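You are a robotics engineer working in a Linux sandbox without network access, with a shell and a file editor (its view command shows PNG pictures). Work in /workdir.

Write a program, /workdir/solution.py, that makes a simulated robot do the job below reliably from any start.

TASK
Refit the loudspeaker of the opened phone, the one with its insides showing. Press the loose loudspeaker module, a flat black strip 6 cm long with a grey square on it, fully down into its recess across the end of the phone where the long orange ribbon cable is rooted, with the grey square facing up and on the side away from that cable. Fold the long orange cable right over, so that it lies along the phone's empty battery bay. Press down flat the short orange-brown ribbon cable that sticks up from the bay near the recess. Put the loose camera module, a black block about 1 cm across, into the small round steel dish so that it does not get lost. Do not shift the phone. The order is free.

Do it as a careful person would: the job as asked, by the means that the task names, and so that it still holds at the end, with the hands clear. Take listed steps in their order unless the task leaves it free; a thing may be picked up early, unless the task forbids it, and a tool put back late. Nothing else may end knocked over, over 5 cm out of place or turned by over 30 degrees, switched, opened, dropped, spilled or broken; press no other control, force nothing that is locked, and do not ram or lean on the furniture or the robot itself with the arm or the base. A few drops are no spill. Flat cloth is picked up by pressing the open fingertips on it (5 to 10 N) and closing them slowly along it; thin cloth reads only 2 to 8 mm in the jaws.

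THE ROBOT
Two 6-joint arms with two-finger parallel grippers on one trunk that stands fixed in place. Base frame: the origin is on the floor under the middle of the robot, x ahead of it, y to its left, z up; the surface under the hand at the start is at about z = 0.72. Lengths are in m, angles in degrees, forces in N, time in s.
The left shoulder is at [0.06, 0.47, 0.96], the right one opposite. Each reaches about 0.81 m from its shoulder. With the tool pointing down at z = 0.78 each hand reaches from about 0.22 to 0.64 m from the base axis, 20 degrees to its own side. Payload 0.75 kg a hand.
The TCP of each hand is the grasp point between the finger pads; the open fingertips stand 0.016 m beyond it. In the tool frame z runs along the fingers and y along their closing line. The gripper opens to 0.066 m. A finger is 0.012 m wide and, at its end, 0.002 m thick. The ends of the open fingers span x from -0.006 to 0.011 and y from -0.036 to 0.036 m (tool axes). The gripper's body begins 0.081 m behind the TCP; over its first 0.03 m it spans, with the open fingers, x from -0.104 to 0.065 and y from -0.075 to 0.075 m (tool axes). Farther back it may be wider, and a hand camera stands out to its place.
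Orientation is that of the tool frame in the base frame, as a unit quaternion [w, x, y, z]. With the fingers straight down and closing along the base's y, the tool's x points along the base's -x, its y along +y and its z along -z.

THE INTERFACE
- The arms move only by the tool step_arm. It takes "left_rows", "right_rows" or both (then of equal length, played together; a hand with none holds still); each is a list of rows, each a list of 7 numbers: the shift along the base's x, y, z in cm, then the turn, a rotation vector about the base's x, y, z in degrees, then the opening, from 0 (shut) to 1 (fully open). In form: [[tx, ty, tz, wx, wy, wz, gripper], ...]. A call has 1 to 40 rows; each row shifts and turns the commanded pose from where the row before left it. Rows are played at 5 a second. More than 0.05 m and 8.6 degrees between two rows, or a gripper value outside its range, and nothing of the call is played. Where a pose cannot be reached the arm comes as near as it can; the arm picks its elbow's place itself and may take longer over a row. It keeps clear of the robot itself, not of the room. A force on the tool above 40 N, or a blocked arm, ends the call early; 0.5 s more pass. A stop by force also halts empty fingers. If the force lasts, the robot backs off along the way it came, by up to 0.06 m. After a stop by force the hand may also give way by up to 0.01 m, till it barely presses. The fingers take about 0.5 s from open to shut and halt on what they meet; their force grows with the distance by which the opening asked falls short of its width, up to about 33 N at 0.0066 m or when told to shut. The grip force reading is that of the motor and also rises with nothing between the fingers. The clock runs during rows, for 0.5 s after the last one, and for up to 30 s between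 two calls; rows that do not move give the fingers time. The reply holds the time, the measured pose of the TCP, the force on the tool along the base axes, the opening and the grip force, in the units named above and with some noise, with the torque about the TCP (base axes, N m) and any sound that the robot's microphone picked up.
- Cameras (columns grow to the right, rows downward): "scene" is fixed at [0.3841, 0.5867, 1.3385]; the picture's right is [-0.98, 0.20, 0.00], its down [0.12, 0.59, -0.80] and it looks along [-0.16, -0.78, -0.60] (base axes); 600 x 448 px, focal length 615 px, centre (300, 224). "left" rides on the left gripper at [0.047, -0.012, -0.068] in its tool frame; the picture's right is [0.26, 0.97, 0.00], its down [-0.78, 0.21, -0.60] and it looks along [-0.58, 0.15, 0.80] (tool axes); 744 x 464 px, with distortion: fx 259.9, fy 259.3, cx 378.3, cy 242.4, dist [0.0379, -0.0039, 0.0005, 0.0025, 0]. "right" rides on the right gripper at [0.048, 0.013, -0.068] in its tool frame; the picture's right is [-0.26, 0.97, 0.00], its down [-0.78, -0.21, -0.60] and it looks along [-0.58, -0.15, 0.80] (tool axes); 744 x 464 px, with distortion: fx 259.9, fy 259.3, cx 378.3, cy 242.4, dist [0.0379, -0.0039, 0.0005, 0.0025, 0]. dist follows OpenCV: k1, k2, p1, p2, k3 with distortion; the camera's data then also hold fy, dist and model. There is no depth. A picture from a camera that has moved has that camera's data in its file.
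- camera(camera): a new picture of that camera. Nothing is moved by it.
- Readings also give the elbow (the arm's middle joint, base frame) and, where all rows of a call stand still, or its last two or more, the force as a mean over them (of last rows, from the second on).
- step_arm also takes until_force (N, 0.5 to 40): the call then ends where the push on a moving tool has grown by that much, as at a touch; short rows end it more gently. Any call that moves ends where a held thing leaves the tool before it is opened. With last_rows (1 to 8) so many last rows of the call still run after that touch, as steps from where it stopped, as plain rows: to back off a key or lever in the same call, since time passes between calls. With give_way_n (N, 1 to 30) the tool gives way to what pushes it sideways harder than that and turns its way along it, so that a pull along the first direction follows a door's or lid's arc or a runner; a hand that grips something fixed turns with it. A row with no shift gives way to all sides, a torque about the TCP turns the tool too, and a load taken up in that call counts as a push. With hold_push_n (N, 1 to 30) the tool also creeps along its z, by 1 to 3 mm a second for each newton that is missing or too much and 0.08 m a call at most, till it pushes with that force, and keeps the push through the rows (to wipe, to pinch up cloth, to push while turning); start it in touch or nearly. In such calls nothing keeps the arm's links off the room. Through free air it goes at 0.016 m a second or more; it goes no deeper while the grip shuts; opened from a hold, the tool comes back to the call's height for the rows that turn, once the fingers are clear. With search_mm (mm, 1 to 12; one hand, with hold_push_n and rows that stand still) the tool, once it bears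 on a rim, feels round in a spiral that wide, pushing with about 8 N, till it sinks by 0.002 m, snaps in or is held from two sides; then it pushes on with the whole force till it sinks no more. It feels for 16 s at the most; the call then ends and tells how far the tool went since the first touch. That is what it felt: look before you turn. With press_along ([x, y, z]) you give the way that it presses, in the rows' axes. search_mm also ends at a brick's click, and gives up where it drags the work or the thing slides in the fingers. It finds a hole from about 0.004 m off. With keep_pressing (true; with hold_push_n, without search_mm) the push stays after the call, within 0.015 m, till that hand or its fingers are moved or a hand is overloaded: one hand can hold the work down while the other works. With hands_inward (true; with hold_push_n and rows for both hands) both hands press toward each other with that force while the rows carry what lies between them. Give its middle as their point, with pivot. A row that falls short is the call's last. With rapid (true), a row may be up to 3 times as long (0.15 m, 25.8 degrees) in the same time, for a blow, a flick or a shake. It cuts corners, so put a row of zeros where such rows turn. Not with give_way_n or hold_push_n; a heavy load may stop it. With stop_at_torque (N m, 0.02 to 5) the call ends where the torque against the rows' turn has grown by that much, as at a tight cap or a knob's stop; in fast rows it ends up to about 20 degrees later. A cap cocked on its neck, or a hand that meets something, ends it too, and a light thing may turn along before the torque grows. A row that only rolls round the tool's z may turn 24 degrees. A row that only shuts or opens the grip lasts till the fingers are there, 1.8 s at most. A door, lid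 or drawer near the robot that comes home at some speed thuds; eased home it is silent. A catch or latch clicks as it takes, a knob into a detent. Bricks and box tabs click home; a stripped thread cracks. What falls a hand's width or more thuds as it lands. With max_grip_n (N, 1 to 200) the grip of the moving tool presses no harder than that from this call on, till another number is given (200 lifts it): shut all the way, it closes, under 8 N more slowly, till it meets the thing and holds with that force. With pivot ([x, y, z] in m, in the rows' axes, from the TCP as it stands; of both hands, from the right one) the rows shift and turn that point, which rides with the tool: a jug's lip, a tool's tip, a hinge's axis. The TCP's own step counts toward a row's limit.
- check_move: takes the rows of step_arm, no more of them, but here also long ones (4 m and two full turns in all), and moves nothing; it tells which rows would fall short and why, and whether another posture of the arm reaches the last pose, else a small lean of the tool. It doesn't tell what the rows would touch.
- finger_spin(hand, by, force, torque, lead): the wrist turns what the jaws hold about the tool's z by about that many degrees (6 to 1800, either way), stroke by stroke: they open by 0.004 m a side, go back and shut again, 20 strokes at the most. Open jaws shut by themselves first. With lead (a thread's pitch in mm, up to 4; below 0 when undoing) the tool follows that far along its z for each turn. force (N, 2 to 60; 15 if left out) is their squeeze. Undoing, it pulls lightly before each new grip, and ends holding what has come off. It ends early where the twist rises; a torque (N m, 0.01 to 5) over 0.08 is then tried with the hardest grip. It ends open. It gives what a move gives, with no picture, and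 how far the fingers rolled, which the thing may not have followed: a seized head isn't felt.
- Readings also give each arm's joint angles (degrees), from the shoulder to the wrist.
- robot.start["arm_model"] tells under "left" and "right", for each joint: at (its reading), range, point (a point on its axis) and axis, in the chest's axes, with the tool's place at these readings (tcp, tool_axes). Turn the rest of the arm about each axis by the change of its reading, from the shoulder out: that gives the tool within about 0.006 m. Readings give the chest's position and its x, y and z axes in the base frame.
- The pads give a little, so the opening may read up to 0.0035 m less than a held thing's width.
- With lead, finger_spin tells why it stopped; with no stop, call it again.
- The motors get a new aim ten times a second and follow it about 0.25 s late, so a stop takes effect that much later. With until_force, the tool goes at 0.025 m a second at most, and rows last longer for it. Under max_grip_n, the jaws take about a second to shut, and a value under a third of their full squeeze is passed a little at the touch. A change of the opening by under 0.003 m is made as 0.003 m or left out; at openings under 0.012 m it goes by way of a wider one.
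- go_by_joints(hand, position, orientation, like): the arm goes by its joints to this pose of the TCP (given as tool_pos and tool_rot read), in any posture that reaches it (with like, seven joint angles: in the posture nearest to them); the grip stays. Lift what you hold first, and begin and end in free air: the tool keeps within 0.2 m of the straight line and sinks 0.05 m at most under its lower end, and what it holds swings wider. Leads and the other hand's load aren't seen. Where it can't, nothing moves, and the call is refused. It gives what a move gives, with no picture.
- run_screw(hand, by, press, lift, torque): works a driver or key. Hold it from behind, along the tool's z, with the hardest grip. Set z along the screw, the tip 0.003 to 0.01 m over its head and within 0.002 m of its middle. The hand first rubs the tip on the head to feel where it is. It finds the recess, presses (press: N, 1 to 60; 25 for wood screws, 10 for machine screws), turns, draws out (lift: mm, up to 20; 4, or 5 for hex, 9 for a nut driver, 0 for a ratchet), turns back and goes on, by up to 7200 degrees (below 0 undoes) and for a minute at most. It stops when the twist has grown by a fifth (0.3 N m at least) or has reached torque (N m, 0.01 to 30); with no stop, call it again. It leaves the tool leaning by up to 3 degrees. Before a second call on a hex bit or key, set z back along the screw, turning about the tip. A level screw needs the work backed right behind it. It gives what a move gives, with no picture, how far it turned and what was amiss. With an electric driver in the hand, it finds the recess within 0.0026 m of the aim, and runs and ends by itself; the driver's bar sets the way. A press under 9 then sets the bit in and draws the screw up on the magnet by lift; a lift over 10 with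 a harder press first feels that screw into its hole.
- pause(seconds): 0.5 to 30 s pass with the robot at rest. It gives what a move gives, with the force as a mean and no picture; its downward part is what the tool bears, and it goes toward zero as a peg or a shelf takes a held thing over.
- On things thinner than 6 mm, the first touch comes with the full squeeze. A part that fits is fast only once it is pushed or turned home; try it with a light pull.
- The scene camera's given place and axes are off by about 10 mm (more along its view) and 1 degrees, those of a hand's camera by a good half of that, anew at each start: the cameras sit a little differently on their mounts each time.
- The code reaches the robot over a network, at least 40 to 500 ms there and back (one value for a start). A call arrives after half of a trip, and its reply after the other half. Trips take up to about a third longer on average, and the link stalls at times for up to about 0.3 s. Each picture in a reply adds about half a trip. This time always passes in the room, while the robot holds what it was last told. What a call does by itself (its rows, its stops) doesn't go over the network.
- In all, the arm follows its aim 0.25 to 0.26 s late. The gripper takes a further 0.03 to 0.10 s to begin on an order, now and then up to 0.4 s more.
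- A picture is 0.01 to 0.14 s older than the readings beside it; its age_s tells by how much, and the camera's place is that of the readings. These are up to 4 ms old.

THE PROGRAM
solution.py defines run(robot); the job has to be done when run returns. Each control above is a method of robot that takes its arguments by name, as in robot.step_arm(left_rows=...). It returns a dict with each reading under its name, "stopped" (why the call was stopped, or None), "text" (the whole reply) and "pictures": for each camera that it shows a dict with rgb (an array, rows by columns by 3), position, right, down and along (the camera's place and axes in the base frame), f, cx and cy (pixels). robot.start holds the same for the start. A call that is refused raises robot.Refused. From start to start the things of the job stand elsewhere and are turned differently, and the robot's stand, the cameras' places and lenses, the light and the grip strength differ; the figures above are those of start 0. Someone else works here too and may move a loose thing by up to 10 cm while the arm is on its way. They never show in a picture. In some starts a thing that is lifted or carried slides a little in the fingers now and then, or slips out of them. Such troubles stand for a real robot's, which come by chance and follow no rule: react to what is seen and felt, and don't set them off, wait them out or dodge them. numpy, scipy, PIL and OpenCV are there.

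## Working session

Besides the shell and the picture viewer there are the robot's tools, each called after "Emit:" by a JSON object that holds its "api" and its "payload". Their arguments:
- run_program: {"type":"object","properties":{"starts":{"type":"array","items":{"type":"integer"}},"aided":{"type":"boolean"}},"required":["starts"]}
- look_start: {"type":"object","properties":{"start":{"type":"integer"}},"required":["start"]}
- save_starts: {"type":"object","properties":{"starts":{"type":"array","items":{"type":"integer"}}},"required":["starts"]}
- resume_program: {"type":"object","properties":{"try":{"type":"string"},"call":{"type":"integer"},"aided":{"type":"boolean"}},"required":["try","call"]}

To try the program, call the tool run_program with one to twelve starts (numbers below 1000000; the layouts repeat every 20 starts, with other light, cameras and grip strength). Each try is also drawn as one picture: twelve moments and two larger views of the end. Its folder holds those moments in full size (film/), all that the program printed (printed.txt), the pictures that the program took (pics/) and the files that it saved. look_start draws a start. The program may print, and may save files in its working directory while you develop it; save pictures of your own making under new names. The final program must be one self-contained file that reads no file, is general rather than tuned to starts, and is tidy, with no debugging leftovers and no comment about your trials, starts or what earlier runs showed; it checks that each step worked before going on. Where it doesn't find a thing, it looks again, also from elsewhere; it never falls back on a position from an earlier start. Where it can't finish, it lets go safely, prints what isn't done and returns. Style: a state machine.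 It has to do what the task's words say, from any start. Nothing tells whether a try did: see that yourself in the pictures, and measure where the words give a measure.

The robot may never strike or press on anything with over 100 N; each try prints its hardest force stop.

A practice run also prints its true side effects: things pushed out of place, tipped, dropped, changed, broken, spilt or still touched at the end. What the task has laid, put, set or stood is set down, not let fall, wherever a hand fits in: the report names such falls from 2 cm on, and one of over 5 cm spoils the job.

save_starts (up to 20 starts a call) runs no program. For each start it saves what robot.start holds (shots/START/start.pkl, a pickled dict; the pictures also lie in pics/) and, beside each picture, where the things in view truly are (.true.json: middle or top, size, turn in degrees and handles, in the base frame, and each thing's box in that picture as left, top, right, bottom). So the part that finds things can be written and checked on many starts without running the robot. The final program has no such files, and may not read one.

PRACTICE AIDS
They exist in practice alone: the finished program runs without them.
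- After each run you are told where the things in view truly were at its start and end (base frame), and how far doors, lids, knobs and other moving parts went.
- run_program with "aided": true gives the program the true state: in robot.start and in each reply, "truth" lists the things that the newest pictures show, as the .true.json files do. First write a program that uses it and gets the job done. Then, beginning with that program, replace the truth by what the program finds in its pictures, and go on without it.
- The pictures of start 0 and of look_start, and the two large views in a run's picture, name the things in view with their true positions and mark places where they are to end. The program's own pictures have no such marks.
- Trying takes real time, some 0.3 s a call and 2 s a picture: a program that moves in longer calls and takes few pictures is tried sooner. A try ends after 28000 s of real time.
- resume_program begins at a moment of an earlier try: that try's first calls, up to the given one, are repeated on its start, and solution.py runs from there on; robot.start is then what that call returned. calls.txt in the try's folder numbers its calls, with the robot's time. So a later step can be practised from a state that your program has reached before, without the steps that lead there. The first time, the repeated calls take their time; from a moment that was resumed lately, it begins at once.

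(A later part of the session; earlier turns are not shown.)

```bash
cd /workdir && ls && cat runs/006_start6/printed.txt | head -120
```

```text
__pycache__
ba0.py
ba1.pkl
ba1.py
build.py
core.py
dev.py
em.py
fing.py
g1.py
g2.py
id0.py
id1.py
id2.py
id3.py
lib.py
mont.py
pics
plot.py
runs
shots
show.py
solution.py
src
start0
v
vis.py
[  37.22594121   -8.86789075  125.31715832  -16.08072995   48.4925275  -133.7115375 ]
3.0 [ 0.18  1.67 -0.21  0.12  0.53  0.66]
gbj left [0.36 0.3  0.93] err [-1.9  0.1 -9.3] [0.94 1.58 0.63] sag [0. 0. 0. 0. 0. 0.] fr [0.15 1.3  0.35 0.25 0.35 0.25]
[  37.20731382   -8.9038281   125.35642479  -16.05182498   48.48278598 -133.74836414]
6.2 [ 0.03  1.81 -0.26  0.46  0.32  0.36]
gbj right [ 0.36 -0.3   0.93] err [-1.4  0.4 -9.9] [-0.71  1.7  -0.59] sag [0. 0. 0. 0. 0. 0.] fr [0.15 1.3  0.35 0.25 0.35 0.25]
0 right [ 0.4  -0.1   0.88] err [ -3.1  -4.1 -13.4] [-1.67  1.1   0.1 ] sag [ 0.04  1.22  0.37  0.12  0.28 -0.25] fr [0.15 1.24 0.35 0.25 0.35 0.25]
1 right [ 0.4  -0.1   0.88] err [3.2 0.7 1.8] [ 0.63 -0.54 -0.21] sag [-0.08  1.16  0.36 -0.09 -0.04 -0.  ] fr [0.13 1.19 0.35 0.25 0.16 0.25]
2 right [ 0.4  -0.1   0.88] err [-2.5  0.  -3. ] [-0.39  0.63  0.15] sag [-0.03  1.26  0.36  0.15  0.07 -0.2 ] fr [0.12 1.1  0.35 0.12 0.11 0.14]
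0 right [ 0.5  -0.1   0.85] err [-0.5  0.2 -1.8] [-0.22  0.09 -0.06] sag [ 0.05  1.49  0.22  0.07  0.23 -0.08] fr [0.12 1.08 0.35 0.11 0.11 0.14]
1 right [ 0.5  -0.1   0.85] err [-1.   0.1 -2.4] [0.   0.09 0.  ] sag [0.09 1.56 0.34 0.03 0.11 0.04] fr [0.12 1.13 0.28 0.13 0.11 0.15]
2 right [ 0.5  -0.1   0.85] err [-0.6 -0.4 -1.2] [-0.14  0.34  0.08] sag [ 0.07  1.58  0.32  0.16  0.18 -0.12] fr [0.12 1.15 0.26 0.09 0.1  0.14]
0 right [ 0.36 -0.03  0.85] err [-1.6  1.3 -0.4] [ 0.24  0.02 -0.09] sag [ 0.23  1.54  0.48  0.26 -0.09  0.15] fr [0.12 1.16 0.27 0.09 0.11 0.14]
1 right [ 0.36 -0.03  0.85] err [ 1.6 -1.3  0. ] [-0.11 -0.33 -0.01] sag [ 0.18  1.5   0.59  0.06 -0.19  0.19] fr [0.11 1.16 0.27 0.08 0.11 0.15]
2 right [ 0.36 -0.03  0.85] err [0.1 0.2 1.4] [-0.14  0.13  0.33] sag [ 0.17  1.51  0.45  0.1  -0.01  0.02] fr [0.11 1.16 0.27 0.08 0.11 0.1 ]
0 right [ 0.35 -0.12  0.8 ] err [2.3 0.7 1.1] [ 0.23 -0.34  0.  ] sag [ 0.06  1.48  0.29 -0.04 -0.18 -0.01] fr [0.11 1.15 0.27 0.08 0.1  0.1 ]
1 right [ 0.35 -0.12  0.8 ] err [-0.6 -0.7 -0.6] [-0.11  0.    0.11] sag [ 0.08  1.46  0.38 -0.08 -0.22 -0.02] fr [0.1  1.16 0.27 0.08 0.12 0.11]
2 right [ 0.35 -0.12  0.8 ] err [-0.1 -0.7 -0.2] [-0.11  0.11 -0.23] sag [ 0.06  1.47  0.39 -0.07 -0.18  0.04] fr [0.1  1.16 0.27 0.08 0.11 0.09]
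0 right [ 0.35 -0.12  0.77] err [1.  0.6 1. ] [ 0.11 -0.11  0.11] sag [ 0.04  1.44  0.29 -0.07 -0.15 -0.05] fr [0.1  1.17 0.28 0.08 0.11 0.08]
1 right [ 0.35 -0.12  0.77] err [-1.1 -0.  -0.3] [-0.11  0.11  0.11] sag [ 0.08  1.45  0.31 -0.07 -0.11 -0.06] fr [0.1  1.16 0.28 0.08 0.12 0.08]
2 right [ 0.35 -0.12  0.77] err [-0.2  0.1 -0. ] [-0.    0.23 -0.23] sag [ 0.06  1.45  0.25 -0.07 -0.05 -0.05] fr [0.09 1.16 0.26 0.08 0.13 0.08]
0 right [ 0.35 -0.12  0.76] err [0.7 0.3 1.6] [ 0.34 -0.   -0.11] sag [ 0.    1.36  0.28  0.05 -0.08 -0.14] fr [0.1  1.19 0.25 0.12 0.12 0.08]
1 right [ 0.35 -0.12  0.76] err [ 0.4 -0.2  1.3] [-0.   -0.11 -0.23] sag [-0.    1.31  0.29  0.02 -0.05 -0.05] fr [0.1  1.21 0.25 0.11 0.11 0.08]
2 right [ 0.35 -0.12  0.76] err [ 0.5  0.5 -0.2] [ 0.   -0.11 -0.11] sag [-0.    1.33  0.26 -0.02 -0.06  0.02] fr [0.1  1.2  0.24 0.12 0.11 0.09]
0 right [ 0.35 -0.12  0.79] err [-1.2 -0.3 -1. ] [ 0.    0.23 -0.11] sag [-0.    1.36  0.35  0.11 -0.09  0.01] fr [0.1  1.21 0.25 0.11 0.11 0.09]
1 right [ 0.35 -0.12  0.79] err [-0.6 -0.1  0.1] [-0. -0. -0.] sag [-0.    1.33  0.4   0.11 -0.11  0.01] fr [0.1  1.2  0.25 0.11 0.11 0.09]
2 right [ 0.35 -0.12  0.79] err [-0.7 -0.4 -0.8] [-0.23  0.23  0.  ] sag [ 0.01  1.39  0.36  0.11 -0.03  0.01] fr [0.1  1.15 0.25 0.11 0.1  0.09]
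0 right [ 0.33 -0.14  0.79] err [1.6 2.5 2.2] [ 0.47 -0.39 -0.03] sag [ 0.04  1.29  0.11 -0.2  -0.17  0.38] fr [0.1  1.14 0.25 0.11 0.1  0.09]
1 right [ 0.33 -0.14  0.79] err [-1.  -1.3 -1. ] [-0.38  0.19  0.17] sag [ 0.06  1.32  0.16 -0.13 -0.07  0.22] fr [0.1  1.11 0.25 0.09 0.1  0.08]
2 right [ 0.33 -0.14  0.79] err [ 0.1  0.3 -0.3] [-0.04 -0.15  0.23] sag [ 0.09  1.34  0.18 -0.24 -0.11  0.26] fr [0.11 1.13 0.26 0.08 0.1  0.08]
0 right [ 0.48 -0.14  0.79] err [-1.4 -1.6 -1.8] [-0.23  0.66 -0.04] sag [-0.04  1.45  0.15  0.38  0.29 -0.34] fr [0.11 1.12 0.26 0.08 0.1  0.08]
1 right [ 0.48 -0.14  0.79] err [-0.8 -0.6 -1.9] [-0.   -0.04 -0.  ] sag [-0.03  1.47  0.34  0.27  0.09 -0.2 ] fr [0.11 1.14 0.18 0.08 0.1  0.08]
2 right [ 0.48 -0.14  0.79] err [-0.8 -0.8 -1. ] [-0.09 -0.04 -0.13] sag [-0.03  1.46  0.44  0.18  0.04 -0.06] fr [0.11 1.13 0.22 0.1  0.12 0.11]
0 right [ 0.48 -0.14  0.79] err [-0.8 -0.4 -0.8] [ 0.   -0.04  0.  ] sag [-0.02  1.46  0.52  0.13 -0.02  0.  ] fr [0.11 1.13 0.25 0.11 0.14 0.12]
1 right [ 0.48 -0.14  0.79] err [-0.5 -0.1  0.1] [0.11 0.19 0.02] sag [-0.04  1.44  0.54  0.23 -0.02 -0.08] fr [0.11 1.15 0.25 0.09 0.14 0.11]
2 right [ 0.48 -0.14  0.79] err [0.1 1.1 0.6] [ 0.02 -0.04 -0.11] sag [-0.01  1.45  0.47  0.22 -0.02 -0.02] fr [0.1  1.14 0.24 0.09 0.14 0.09]
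0 right [ 0.48  -0.141  0.79 ] err [1.2 1.1 0.3] [ 0.25 -0.15 -0.07] sag [-0.01  1.48  0.4   0.22 -0.07 -0.  ] fr [0.1  1.16 0.27 0.09 0.12 0.09]
1 right [ 0.48  -0.141  0.79 ] err [ 0.2 -0.2 -0.1] [-0.25 -0.15  0.07] sag [ 0.01  1.5   0.39  0.13 -0.05  0.05] fr [0.09 1.17 0.28 0.08 0.11 0.1 ]
2 right [ 0.48  -0.141  0.79 ] err [-0.2  0.3 -0. ] [-0.02 -0.04  0.11] sag [ 0.02  1.49  0.4   0.11 -0.06  0.04] fr [0.09 1.17 0.27 0.08 0.1  0.1 ]
0 right [ 0.482 -0.139  0.79 ] err [-0.  -1.2  0.5] [-0.23 -0.04 -0.04] sag [ 0.02  1.46  0.43  0.05 -0.01  0.07] fr [0.09 1.19 0.28 0.09 0.1  0.11]
1 right [ 0.482 -0.139  0.79 ] err [-0.1 -0.1 -0.7] [ 0.13 -0.04 -0.09] sag [ 0.02  1.46  0.47  0.04 -0.08  0.12] fr [0.09 1.19 0.29 0.09 0.1  0.11]
2 right [ 0.482 -0.139  0.79 ] err [-0.5  0.  -0.5] [-0.06  0.08  0.34] sag [ 0.02  1.46  0.5   0.07 -0.11  0.01] fr [0.09 1.19 0.3  0.09 0.11 0.1 ]
0 right [ 0.478 -0.141  0.79 ] err [ 0.3 -0.2  0.4] [-0.02 -0.15  0.11] sag [ 0.02  1.43  0.53  0.01 -0.15  0.02] fr [0.09 1.18 0.29 0.08 0.1  0.1 ]
1 right [ 0.478 -0.141  0.79 ] err [-0.7 -0.5 -0.8] [-0.13  0.08  0.09] sag [ 0.02  1.44  0.57 -0.01 -0.15  0.01] fr [0.09 1.17 0.3  0.08 0.11 0.1 ]
2 right [ 0.478 -0.141  0.79 ] err [0.1 0.3 0.5] [-0.11  0.08 -0.02] sag [ 0.02  1.44  0.51  0.01 -0.15 -0.01] fr [0.09 1.17 0.29 0.08 0.11 0.1 ]
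0 right [ 0.477 -0.14   0.789] err [0.3 0.3 0.4] [ 0.13  0.08 -0.09] sag [ 0.01  1.44  0.47  0.08 -0.13 -0.05] fr [0.09 1.18 0.3  0.09 0.11 0.11]
1 right [ 0.477 -0.14   0.789] err [-0.3  0.  -0.3] [ 0.15 -0.04 -0.21] sag [ 0.01  1.44  0.51  0.07 -0.18  0.04] fr [0.09 1.18 0.29 0.09 0.1  0.1 ]
2 right [ 0.477 -0.14   0.789] err [-0.6 -0.4 -0.4] [-0.09  0.19 -0.13] sag [ 0.01  1.45  0.5   0.1  -0.13  0.04] fr [0.09 1.17 0.29 0.08 0.1  0.1 ]
0 right [ 0.479 -0.141  0.79 ] err [0.3 0.7 1. ] [ 0.07 -0.04  0.25] sag [ 0.01  1.43  0.48  0.14 -0.13 -0.06] fr [0.09 1.18 0.28 0.08 0.1  0.08]
1 right [ 0.479 -0.141  0.79 ] err [-0.2 -0.5 -0. ] [ 0.02 -0.04 -0.11] sag [ 0.01  1.42  0.52  0.12 -0.13 -0.01] fr [0.09 1.19 0.27 0.08 0.1  0.08]
2 right [ 0.479 -0.141  0.79 ] err [-0.5  0.4 -0. ] [-0.02  0.08  0.11] sag [ 0.01  1.42  0.52  0.14 -0.12 -0.04] fr [0.09 1.19 0.27 0.08 0.1  0.08]
0 right [ 0.481 -0.138  0.79 ] err [ 0.  -0.5  0.4] [-0.23 -0.04 -0.04] sag [ 0.01  1.42  0.5   0.08 -0.05 -0.04] fr [0.09 1.19 0.27 0.08 0.1  0.08]
1 right [ 0.481 -0.138  0.79 ] err [ 0.  -0.5  0.4] [-0.11 -0.04 -0.02] sag [ 0.01  1.42  0.51  0.05 -0.02 -0.03] fr [0.09 1.19 0.27 0.08 0.11 0.08]
2 right [ 0.481 -0.138  0.79 ] err [ 0.3  0.5 -0. ] [ 0.13 -0.04 -0.09] sag [ 0.01  1.43  0.5   0.06 -0.04 -0.01] fr [0.09 1.19 0.26 0.08 0.11 0.08]
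0 right [ 0.482 -0.141  0.79 ] err [ 0.5  0.8 -0.6] [ 0.27 -0.04 -0.19] sag [ 0.    1.47  0.47  0.06 -0.09  0.04] fr [0.09 1.22 0.27 0.08 0.1  0.08]
1 right [ 0.482 -0.141  0.79 ] err [-0.5 -0.7 -1.1] [-0.15  0.19  0.21] sag [ 0.    1.49  0.49  0.1  -0.08 -0.05] fr [0.09 1.23 0.27 0.09 0.1  0.08]
2 right [ 0.482 -0.141  0.79 ] err [0.4 0.4 0.3] [ 0.11 -0.04  0.02] sag [-0.    1.49  0.47  0.12 -0.1  -0.07] fr [0.09 1.23 0.26 0.1  0.1  0.08]
0 right [ 0.481 -0.14   0.79 ] err [ 0.3 -0.1  0.3] [ 0.13 -0.04 -0.09] sag [-0.02  1.47  0.47  0.13 -0.13 -0.05] fr [0.1  1.25 0.26 0.1  0.11 0.08]
1 right [ 0.481 -0.14   0.79 ] err [ 0.3 -0.7 -0.1] [-0.11 -0.04 -0.02] sag [-0.02  1.47  0.48  0.09 -0.12 -0.04] fr [0.1  1.24 0.26 0.1  0.11 0.08]
2 right [ 0.481 -0.14   0.79 ] err [ 0.   0.2 -0. ] [ 0.02 -0.15 -0.11] sag [-0.01  1.47  0.48  0.03 -0.14  0.04] fr [0.1  1.24 0.26 0.11 0.11 0.1 ]
0 right [ 0.479 -0.141  0.79 ] err [0.3 0.2 0.9] [ 0.23 -0.04  0.04] sag [-0.03  1.44  0.5   0.08 -0.19 -0.  ] fr [0.1  1.22 0.26 0.1  0.1  0.09]
1 right [ 0.479 -0.141  0.79 ] err [0.  0.1 0.4] [-0.09 -0.15 -0.13] sag [-0.    1.43  0.49  0.   -0.16  0.11] fr [0.1  1.22 0.26 0.09 0.1  0.08]
2 right [ 0.479 -0.141  0.79 ] err [-0.1  0.   0.2] [-0.09 -0.15 -0.13] sag [ 0.03  1.43  0.49 -0.08 -0.14  0.21] fr [0.1  1.22 0.26 0.1  0.11 0.09]
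0 right [ 0.478 -0.14   0.79 ] err [ 0.6 -0.2  0. ] [ 0.13 -0.15 -0.09] sag [ 0.01  1.43  0.52 -0.11 -0.2   0.26] fr [0.1  1.22 0.26 0.11 0.1  0.1 ]
1 right [ 0.478 -0.14   0.79 ] err [-0.6  0.2 -0.5] [-0.02  0.08  0.11] sag [ 0.02  1.43  0.53 -0.09 -0.21  0.24] fr [0.1  1.22 0.26 0.1  0.11 0.09]
2 right [ 0.478 -0.14   0.79 ] err [ 0.4 -0.1 -0.3] [-0.02 -0.04  0.11] sag [ 0.01  1.45  0.52 -0.1  -0.23  0.2 ] fr [0.1  1.23 0.26 0.1  0.11 0.1 ]
0 right [ 0.481 -0.14   0.79 ] err [-1.4 -0.6 -0.1] [-0.04  0.3   0.23] sag [ 0.    1.41  0.58  0.01 -0.21  0.06] fr [0.1  1.26 0.27 0.09 0.11 0.08]
1 right [ 0.481 -0.14   0.79 ] err [-0.2 -0.3 -1. ] [ 0.02  0.08 -0.11] sag [-0.    1.43  0.59  0.02 -0.23  0.08] fr [0.1  1.25 0.27 0.09 0.1  0.08]
2 right [ 0.481 -0.14   0.79 ] err [ 0.  -0.   1.5] [-0.02 -0.04  0.11] sag [-0.    1.38  0.6   0.03 -0.2   0.04] fr [0.1  1.21 0.27 0.09 0.1  0.08]
   [call 67 check_move] None ['every row is in reach']
0.29 -0.13 0 {'stopped': None, 'every row is in reach': ''}
   [call 68 check_move] None ["right hand would fall short: row 1 (row 1: the arm would meet the robot's body; short by 0.04 m and 1.0 degrees; no clear posture reaches the last pose from here; it does with the tool turned by [0.0, 15.0, 0.0] degrees about the base axes)"]
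0.29 -0.13 15 {'stopped': None, 'right hand would fall short': "row 1 (row 1: the arm would meet the robot's body; short by 0.04 m and 1.0 degrees; no clear posture reaches the last pose from here; it does with the tool turned by [0.0, 15.0, 0.0] degrees about the base axes)"}
   [call 69 check_move] None ["right hand would fall short: row 1 (row 1: the arm would meet the robot's body; short by 0.07 m and 3.0 degrees; no clear posture reaches the last pose from here)"]
0.29 -0.13 30 {'stopped': None, 'right hand would fall short': "row 1 (row 1: the arm would meet the robot's body; short by 0.07 m and 3.0 degrees; no clear posture reaches the last pose from here)"}
   [call 70 check_move] None ['every row is in reach']
0.29 -0.03 0 {'stopped': None, 'every row is in reach': ''}
   [call 71 check_move] None ["right hand would fall short: row 1 (row 1: the arm would meet the robot's body; short by 0.045 m and 1.0 degrees; no clear posture reaches the last pose from here; it does with the tool turned by [0.0, 15.0, 0.0] degrees about the base axes)"]
0.29 -0.03 15 {'stopped': None, 'right hand would fall short': "row 1 (row 1: the arm would meet the robot's body; short by 0.045 m and 1.0 degrees; no clear posture reaches the last pose from here; it does with the tool turned by [0.0, 15.0, 0.0] degrees about the base axes)"}
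   [call 72 check_move] None ["right hand would fall short: row 1 (row 1: the arm would meet the robot's body; short by 0.079 m and 3.0 degrees; no clear posture reaches the last pose from here)"]
0.29 -0.03 30 {'stopped': None, 'right hand would fall short': "row 1 (row 1: the arm would meet the robot's body; short by 0.079 m and 3.0 degrees; no clear posture reaches the last pose from here)"}
   [call 73 check_move] None ['every row is in reach']
0.34 -0.13 0 {'stopped': None, 'every row is in reach': ''}
   [call 74 check_move] None ['every row is in reach']
0.34 -0.13 15 {'stopped': None, 'every row is in reach': ''}
   [call 75 check_move] None ["right hand would fall short: row 1 (row 1: the arm would meet the robot's body; short by 0.017 m and 1.0 degrees; no clear posture reaches the last pose from here; it does with the tool turned by [-9.0, 11.0, -5.0] degrees about the base axes)"]
0.34 -0.13 30 {'stopped': None, 'right hand would fall short': "row 1 (row 1: the arm would meet the robot's body; short by 0.017 m and 1.0 degrees; no clear posture reaches the last pose from here; it does with the tool turned by [-9.0, 11.0, -5.0] degrees about the base axes)"}
   [call 76 check_move] None ['every row is in reach']
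0.34 -0.03 0 {'stopped': None, 'every row is in reach': ''}
   [call 77 check_move] None ['every row is in reach']
0.34 -0.03 15 {'stopped': None, 'every row is in reach': ''}
   [call 78 check_move] None ["right hand would fall short: row 1 (row 1: the arm would meet the robot's body; short by 0.02 m and 1.0 degrees; no clear posture reaches the last pose from here; it does with the tool turned by [-9.0, 11.0, -5.0] degrees about the base axes)"]
0.34 -0.03 30 {'stopped': None, 'right hand would fall short': "row 1 (row 1: the arm would meet the robot's body; short by 0.02 m and 1.0 degrees; no clear posture reaches the last pose from here; it does with the tool turned by [-9.0, 11.0, -5.0] degrees about the base axes)"}
```

```bash
cd /workdir && cat src/10_geometry.py src/20_views.py
```

```text
"""Refit a phone's loudspeaker, lay down its two ribbon cables and put its camera module in the dish.

Each hand calibrates its camera on its own fingertips and its joints on the grain of the table.
All lengths are in metres; angles are in radians unless a name says otherwise.
"""
import itertools

import cv2
import numpy as np
from scipy.spatial.transform import Rotation

TABLE = 0.72
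MM = 0.001
X, Y, Z = np.eye(3)


class Failed(Exception):
    """A step did not work; the message says what was seen."""


# ---------------------------------------------------------------- geometry

def turn(vector):
    """Rotation matrix of a rotation vector."""
    return cv2.Rodrigues(np.array(vector, float))[0]


def turn_vector(matrix):
    return Rotation.from_matrix(matrix).as_rotvec()


def unit(vectors):
    vectors = np.asarray(vectors, float)
    return vectors / np.maximum(np.linalg.norm(vectors, axis=-1, keepdims=True), 1e-12)


def wrapped(angle, period=2 * np.pi):
    return (angle + period / 2) % period - period / 2


class Pose:
    """A rigid placement; `pose @ other` chains placements or maps points."""

    def __init__(self, R=np.eye(3), t=(0, 0, 0)):
        self.R, self.t = np.array(R, float), np.array(t, float)

    @classmethod
    def flat(cls, x, y, yaw, z=TABLE):
        return cls(turn(Z * yaw), (x, y, z))

    def __matmul__(self, other):
        if isinstance(other, Pose):
            return Pose(self.R @ other.R, self.R @ other.t + self.t)
        return np.asarray(other, float) @ self.R.T + self.t

    def inv(self):
        return Pose(self.R.T, -self.t @ self.R)

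    def moved(self, step):
        """Shifted by step[:3] and, if given, turned about its own origin by step[3:]."""
        return Pose(turn(step[3:]) @ self.R if len(step) > 3 else self.R, self.t + step[:3])

    def step_to(self, other):
        return np.r_[other.t - self.t, turn_vector(other.R @ self.R.T)]

    @property
    def yaw(self):
        return np.arctan2(self.R[1, 0], self.R[0, 0])


def solve(misfit, x, spread, softness=0.7, rounds=4):
    """Robust least squares: minimise misfit(x), with x expected within `spread` of zero."""
    x, prior = np.array(x, float), np.ones(len(x)) / np.square(spread)
    for _ in range(rounds):
        r = misfit(x)
        J = np.stack([(misfit(x + 1e-6 * e) - r) / 1e-6 for e in np.eye(len(x))], 1)
        scale = max(softness, 1.5 * np.median(np.abs(r))) if len(r) else softness
        weighted = J.T / (1 + (r / scale) ** 2)
        x -= np.linalg.solve(weighted @ J + np.diag(prior), weighted @ r + prior * x)
    return x


# ---------------------------------------------------------------- pictures

TIP = Pose(t=(0.0025, 0, 0.016))        # middle of the fingers' ends, in the tool frame
TIP_HALF_WIDTH = 4.9 * MM
TIP_THICKNESS = 2.1 * MM
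FULL_OPENING = 0.066
OUTER_EDGE = np.array([0.205, 0.43, -1])    # run of a finger's edges, back from its end
INNER_EDGE = np.array([-0.354, 0.096, -1])


def sample(image, pixels):
    """Values of a one-channel float image at these pixels; NaN outside it."""
    flat = pixels.reshape(1, -1, 2).astype(np.float32)
    parts = [cv2.remap(image, flat[:, i:i + 30000], None, cv2.INTER_LINEAR, borderValue=np.nan)
             for i in range(0, flat.shape[1], 30000)]
    return np.concatenate(parts, 1).reshape(pixels.shape[:-1])


def blurred(image, sigma, weight=None):
    if weight is None:
        return cv2.GaussianBlur(image, (0, 0), sigma)
    return blurred(image * weight, sigma) / (blurred(weight, sigma) + 1e-6)


def disc(size):
    return cv2.getStructuringElement(cv2.MORPH_ELLIPSE, (size, size))


def given_place(picture):
    axes = np.array([picture["right"], picture["down"], picture["along"]]).T
    return Pose(Rotation.from_matrix(axes).as_matrix(), picture["position"])


class Grid:
    """A level raster of points around the origin of `frame`; rows run along its x, columns along its y."""

    def __init__(self, frame, half_x, half_y, cell):
        self.frame, self.cell = frame, cell
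        self.half = np.array([round(half_x / cell), round(half_y / cell)])

    def at(self, cells):
        xy = (np.asarray(cells, float) - self.half) * self.cell
        return self.frame @ np.concatenate([xy, np.zeros_like(xy[..., :1])], -1)

    def cell_of(self, points):
        return (self.frame.inv() @ points)[..., :2] / self.cell + self.half

    def points(self):
        return self.at(np.moveaxis(np.indices(2 * self.half + 1), 0, -1))


class View:
    """A hand camera's picture, with the camera's true pose once that is known."""

    def __init__(self, picture, arm, joints):
        self.arm, self.joints, self.opening = arm, joints, arm.opening
        self.pose = given_place(picture)
        self.focal = np.array([picture["f"], picture.get("fy", picture["f"])])
        self.centre = np.array([picture["cx"], picture["cy"]]) - 0.5
        self.dist = np.array(picture.get("dist", np.zeros(5)), float)
        self.rgb = picture["rgb"].astype(np.float32)
        self.grey = self.rgb.mean(2)
        self._sort_pixels()

    def _sort_pixels(self):
        """Take the table's colour as the reference for tint and brightness, and mask the bare table."""
        smooth = blurred(self.rgb, 1.2) + 4
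        level = smooth.mean(2)
        red, blue = np.log(smooth[..., 0] / smooth[..., 1]), np.log(smooth[..., 2] / smooth[..., 1])
        sandy = (level > 0.5 * np.percentile(level, 90)) & (red - blue > 0.2)
        if sandy.sum() < 1000:
            sandy = level >= np.percentile(level, 90)
        self.table_level = np.median(level[sandy])
        self.red = red - np.median(red[sandy])
        self.yellow = blue / min(np.median(blue[sandy]), -0.1)
        self.light = level / self.table_level
        wood = (np.abs(self.red) < 0.13) & (self.yellow > 0.3) & (self.yellow < 1.7) & (self.light > 0.4)
        wood = cv2.morphologyEx(wood.astype(np.uint8), cv2.MORPH_OPEN, disc(5))
        _, labels, stats, _ = cv2.connectedComponentsWithStats(1 - wood)
        speck = stats[:, cv2.CC_STAT_AREA] < 500
        speck[np.unique(labels[self.light < 0.3])] = False
        self.wood = (wood | speck[labels]).astype(np.float32)

    @property
    def cell(self):
        """What one pixel covers on the table below the camera."""
        return (self.pose.t[2] - TABLE) / self.focal[0]

    def project(self, points, pose=None):
        local = (pose or self.pose).inv() @ points
        depth = np.maximum(local[..., 2], 1e-3)
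        x, y = local[..., 0] / depth, local[..., 1] / depth
        k1, k2, p1, p2, _ = self.dist
        r = np.minimum(x * x + y * y, 6)
        gain = 1 + k1 * r + k2 * r * r
        bent = np.stack([x * gain + 2 * p1 * x * y + p2 * (r + 2 * x * x),
                         y * gain + 2 * p2 * x * y + p1 * (r + 2 * y * y)], -1)
        return bent * self.focal + self.centre

    def rays(self, pixels):
        bent = ((np.asarray(pixels, float) - self.centre) / self.focal).reshape(-1, 1, 2)
        straight = cv2.undistortPointsIter(bent, np.eye(3), self.dist, None, None, (3, 20, 1e-9)).reshape(-1, 2)
        return np.c_[straight, np.ones(len(straight))]

    def ground(self, rays, pose=None, z=TABLE):
        pose = pose or self.pose
        way = rays @ pose.R.T
        return pose.t + way * ((z - pose.t[2]) / np.minimum(way[:, 2], -1e-3))[:, None]

    def from_above(self, grid, *images):
        """The images as they would look on the grid; NaN where the picture does not reach."""
        pixels = self.project(grid.points()).astype(np.float32)
        return [cv2.remap(image, pixels, None, cv2.INTER_LINEAR, borderValue=np.nan) for image in images]

    def clear(self, margin=2):
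        """1 where the hand's own fingers do not hide the room."""
        mask = np.ones(self.grey.shape, np.uint8)
        for side in (-1, 1):
            rings = []
            for back, front, rear, inner, outer in ((0, 4.9, -4.9, 0, 2.1), (35, 15, -17.5, 3, 17.5),
                                                    (50, 22, -23, 4, 32), (75, 24, -27, 4, 36), (100, 24, -27, 4, 36)):
                rings.append([(x * MM, side * (self.opening / 2 + y * MM), -back * MM)
                              for x in (front, rear) for y in (inner, outer)])
            for near, far in zip(rings, rings[1:]):
                corners = np.array(near + far)
                spans = np.linspace(corners[:, None], corners[None], 9).reshape(-1, 3)
                spans = spans[(self.arm.mount.inv() @ spans)[:, 2] > 0.008]
                if len(spans):
                    pixels = np.clip(self.project(spans, self.arm.mount), -3000, 3000)
                    cv2.fillConvexPoly(mask, cv2.convexHull(np.round(pixels).astype(np.int32)), 0)
        return cv2.erode(mask, disc(2 * margin + 1)).astype(np.float32)


class Edges:
    """Points on the edges of a thing, each with the edge's run and the direction to its brighter side."""

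    def __init__(self, lines, spacing):
        rows = []
        for start, end, brighter in lines:
            start, end = np.array(start, float), np.array(end, float)
            count = max(2, round(np.linalg.norm(end - start) / spacing))
            rows += [(start + (end - start) * (k + 1) / (count + 1), unit(end - start), unit(brighter))
                     for k in range(count)]
        self.points, self.run, self.brighter = np.moveaxis(np.array(rows), 1, 0)

    def seen(self, view, camera):
        """Pixels and pixel normals of the edges, for a camera placed in the thing's frame."""
        pixels = view.project(self.points, camera)
        normals = unit(view.project(self.points + 1e-4 * self.run, camera) - pixels)[:, ::-1] * (1, -1)
        side = ((view.project(self.points + 1e-4 * self.brighter, camera) - pixels) * normals).sum(1)
        return pixels, normals * np.where(side < 0, -1, 1)[:, None]

    def find(self, view, image, camera, reach, least, clear=None):
        """Look across each edge for the rise in brightness; gives a misfit function and who was found."""
        pixels, normals = self.seen(view, camera)
        steps = np.arange(-reach - 1.5, reach + 1.6, 0.5)
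        profile = sample(image, pixels[:, None] + normals[:, None] * steps[:, None])
        rise, steps = np.nan_to_num(profile[:, 4:] - profile[:, :-4], nan=-1), steps[2:-2]
        best = (rise * (1 - 0.3 * (steps / reach) ** 2))[:, 1:-1].argmax(1) + 1
        before, peak, after = (rise[np.arange(len(best)), best + k] for k in (-1, 0, 1))
        offset = steps[best] + 0.25 * np.clip((before - after) / np.minimum(before - 2 * peak + after, -1e-9), -2, 2)
        visible = np.isfinite(profile).all(1) if clear is None else sample(clear, pixels) > 0.99
        found = visible & (peak > least) & (peak > 0.9 * np.maximum(before, after))
        marks, normals = (pixels + normals * offset[:, None])[found], normals[found]
        return lambda pose: ((view.project(self.points[found], pose) - marks) * normals).sum(1), found, visible


def finger_edges(opening):
    lines = []
    for side in (-1, 1):
        mirror = np.array([1, side, 1])
        front = np.array([TIP_HALF_WIDTH, opening / 2, 0]) * mirror
        rear = front * (-1, 1, 1)
        outer = front + Y * side * TIP_THICKNESS
        lines += [(front, rear, Z - Y * side), (outer, outer + 0.025 * OUTER_EDGE * mirror, X + Y * side),
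                  (rear, rear + 0.025 * INNER_EDGE * mirror, -X - Y * side)]
    return Edges(lines, 1.5 * MM)


def find_mount(views, nominal):
    """The camera's pose in the fingertip frame, from the fingers' outline in pictures at one opening."""
    view, edges = views[0], finger_edges(views[0].opening)
    image = np.minimum(np.max([v.grey / v.table_level for v in views], 0), 0.85).astype(np.float32)
    pixels, normals = edges.seen(view, nominal)
    shift = np.zeros(3)
    for span, step, across in ((0.02, 0.002, 5), (0.003, 0.0007, 2.5)):
        ticks = np.arange(-span, span + 1e-9, step)
        shifts = shift + np.array(list(itertools.product(ticks, ticks, 2 * ticks))) @ nominal.R.T
        pixels, soft = view.project(edges.points - shifts[:, None], nominal), blurred(image, across / 2)
        contrast = sample(soft, pixels + normals * across) - sample(soft, pixels - normals * across)
        shift = shifts[np.nan_to_num(contrast).mean(1).argmax()]
    step = np.r_[shift, 0, 0, 0]
    for reach in (5, 3, 2):
        misfit, found, _ = edges.find(view, image, nominal.moved(step), reach, 0.06)
        step = solve(lambda s: misfit(nominal.moved(s)), step, [0.03] * 3 + [0.025] * 3, 0.4)
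    if (np.abs(misfit(nominal.moved(step))) < 0.7).sum() < 0.6 * len(found):
        raise Failed("the fingertips are not clear in the picture")
    return nominal.moved(step)


def match_grain(first, second, search):
    """Rays of the same marks in the table's grain, as seen in two views."""
    none, half = np.zeros((0, 3)), 10
    low = min(first, second, key=lambda v: v.cell)
    cell, span = max(first.cell, second.cell), 1.5 * (low.pose.t[2] - TABLE)
    grid = Grid(Pose(t=(*low.ground(Z[None])[0, :2], TABLE)), span, span, cell)
    textures, masks = [], []
    for view in (first, second):
        shade = blurred(np.log(view.rgb[..., :2].mean(2) + 10), 0.6 * cell / view.cell)
        shade, mask = np.nan_to_num(view.from_above(grid, shade, cv2.erode(view.wood, disc(5))))
        mask = (mask > 0.99).astype(np.float32)
        textures.append((blurred(shade, 0.8, mask) - blurred(shade, 5, mask)) * mask)
        masks.append(cv2.blur(mask, (2 * half + 1,) * 2))
    usable = ((masks[0] > 0.9) & (masks[1] > 0.7)).astype(np.uint8)
    corners = cv2.goodFeaturesToTrack(textures[0], 200, 0.003, 9, mask=usable, blockSize=7)
    if corners is None:
        return none, none
    reach = int(search / cell) + 2
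    here, there = (np.pad(texture, half + reach) for texture in textures)
    size, pairs = 2 * half + 1, []
    for col, row in corners.reshape(-1, 2).astype(int):
        score = cv2.matchTemplate(there[row:row + size + 2 * reach, col:col + size + 2 * reach],
                                  here[row + reach:row + reach + size, col + reach:col + reach + size],
                                  cv2.TM_CCOEFF_NORMED)
        i, j = np.unravel_index(score.argmax(), score.shape)
        if score[i, j] < 0.6 or min(i, j) == 0 or max(i, j) == 2 * reach:
            continue
        w = score[i - 1:i + 2, j - 1:j + 2]
        skew = (w[2, 2] + w[0, 0] - w[0, 2] - w[2, 0]) / 4
        bend = np.array([[w[2, 1] + w[0, 1] - 2 * w[1, 1], skew], [skew, w[1, 2] + w[1, 0] - 2 * w[1, 1]]])
        if np.linalg.eigvalsh(bend).max() < -0.015:
            fine = np.linalg.solve(bend, [w[0, 1] - w[2, 1], w[1, 0] - w[1, 2]]) / 2
            pairs.append([row, col, row + i - reach + fine[0], col + j - reach + fine[1]])
    if len(pairs) < 10:
        return none, none
    pairs = np.array(pairs)
    _, agree = cv2.findHomography(pairs[:, :2], pairs[:, 2:], cv2.USAC_MAGSAC, 1.5)
    if agree is None or agree.sum() < 10:
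        return none, none
    pairs = pairs[agree.ravel() > 0]
    local = first.pose.inv() @ grid.at(pairs[:, :2]), second.pose.inv() @ grid.at(pairs[:, 2:])
    return [points / points[:, 2:] for points in local]


def grain_misfit(view, pose, rays, other_pose, other_rays):
    """By how many pixels the table marks of one view miss their twins in another."""
    local = other_pose.inv() @ view.ground(rays, pose)
    return ((local[:, :2] / local[:, 2:] - other_rays[:, :2]) * view.focal).ravel()
```

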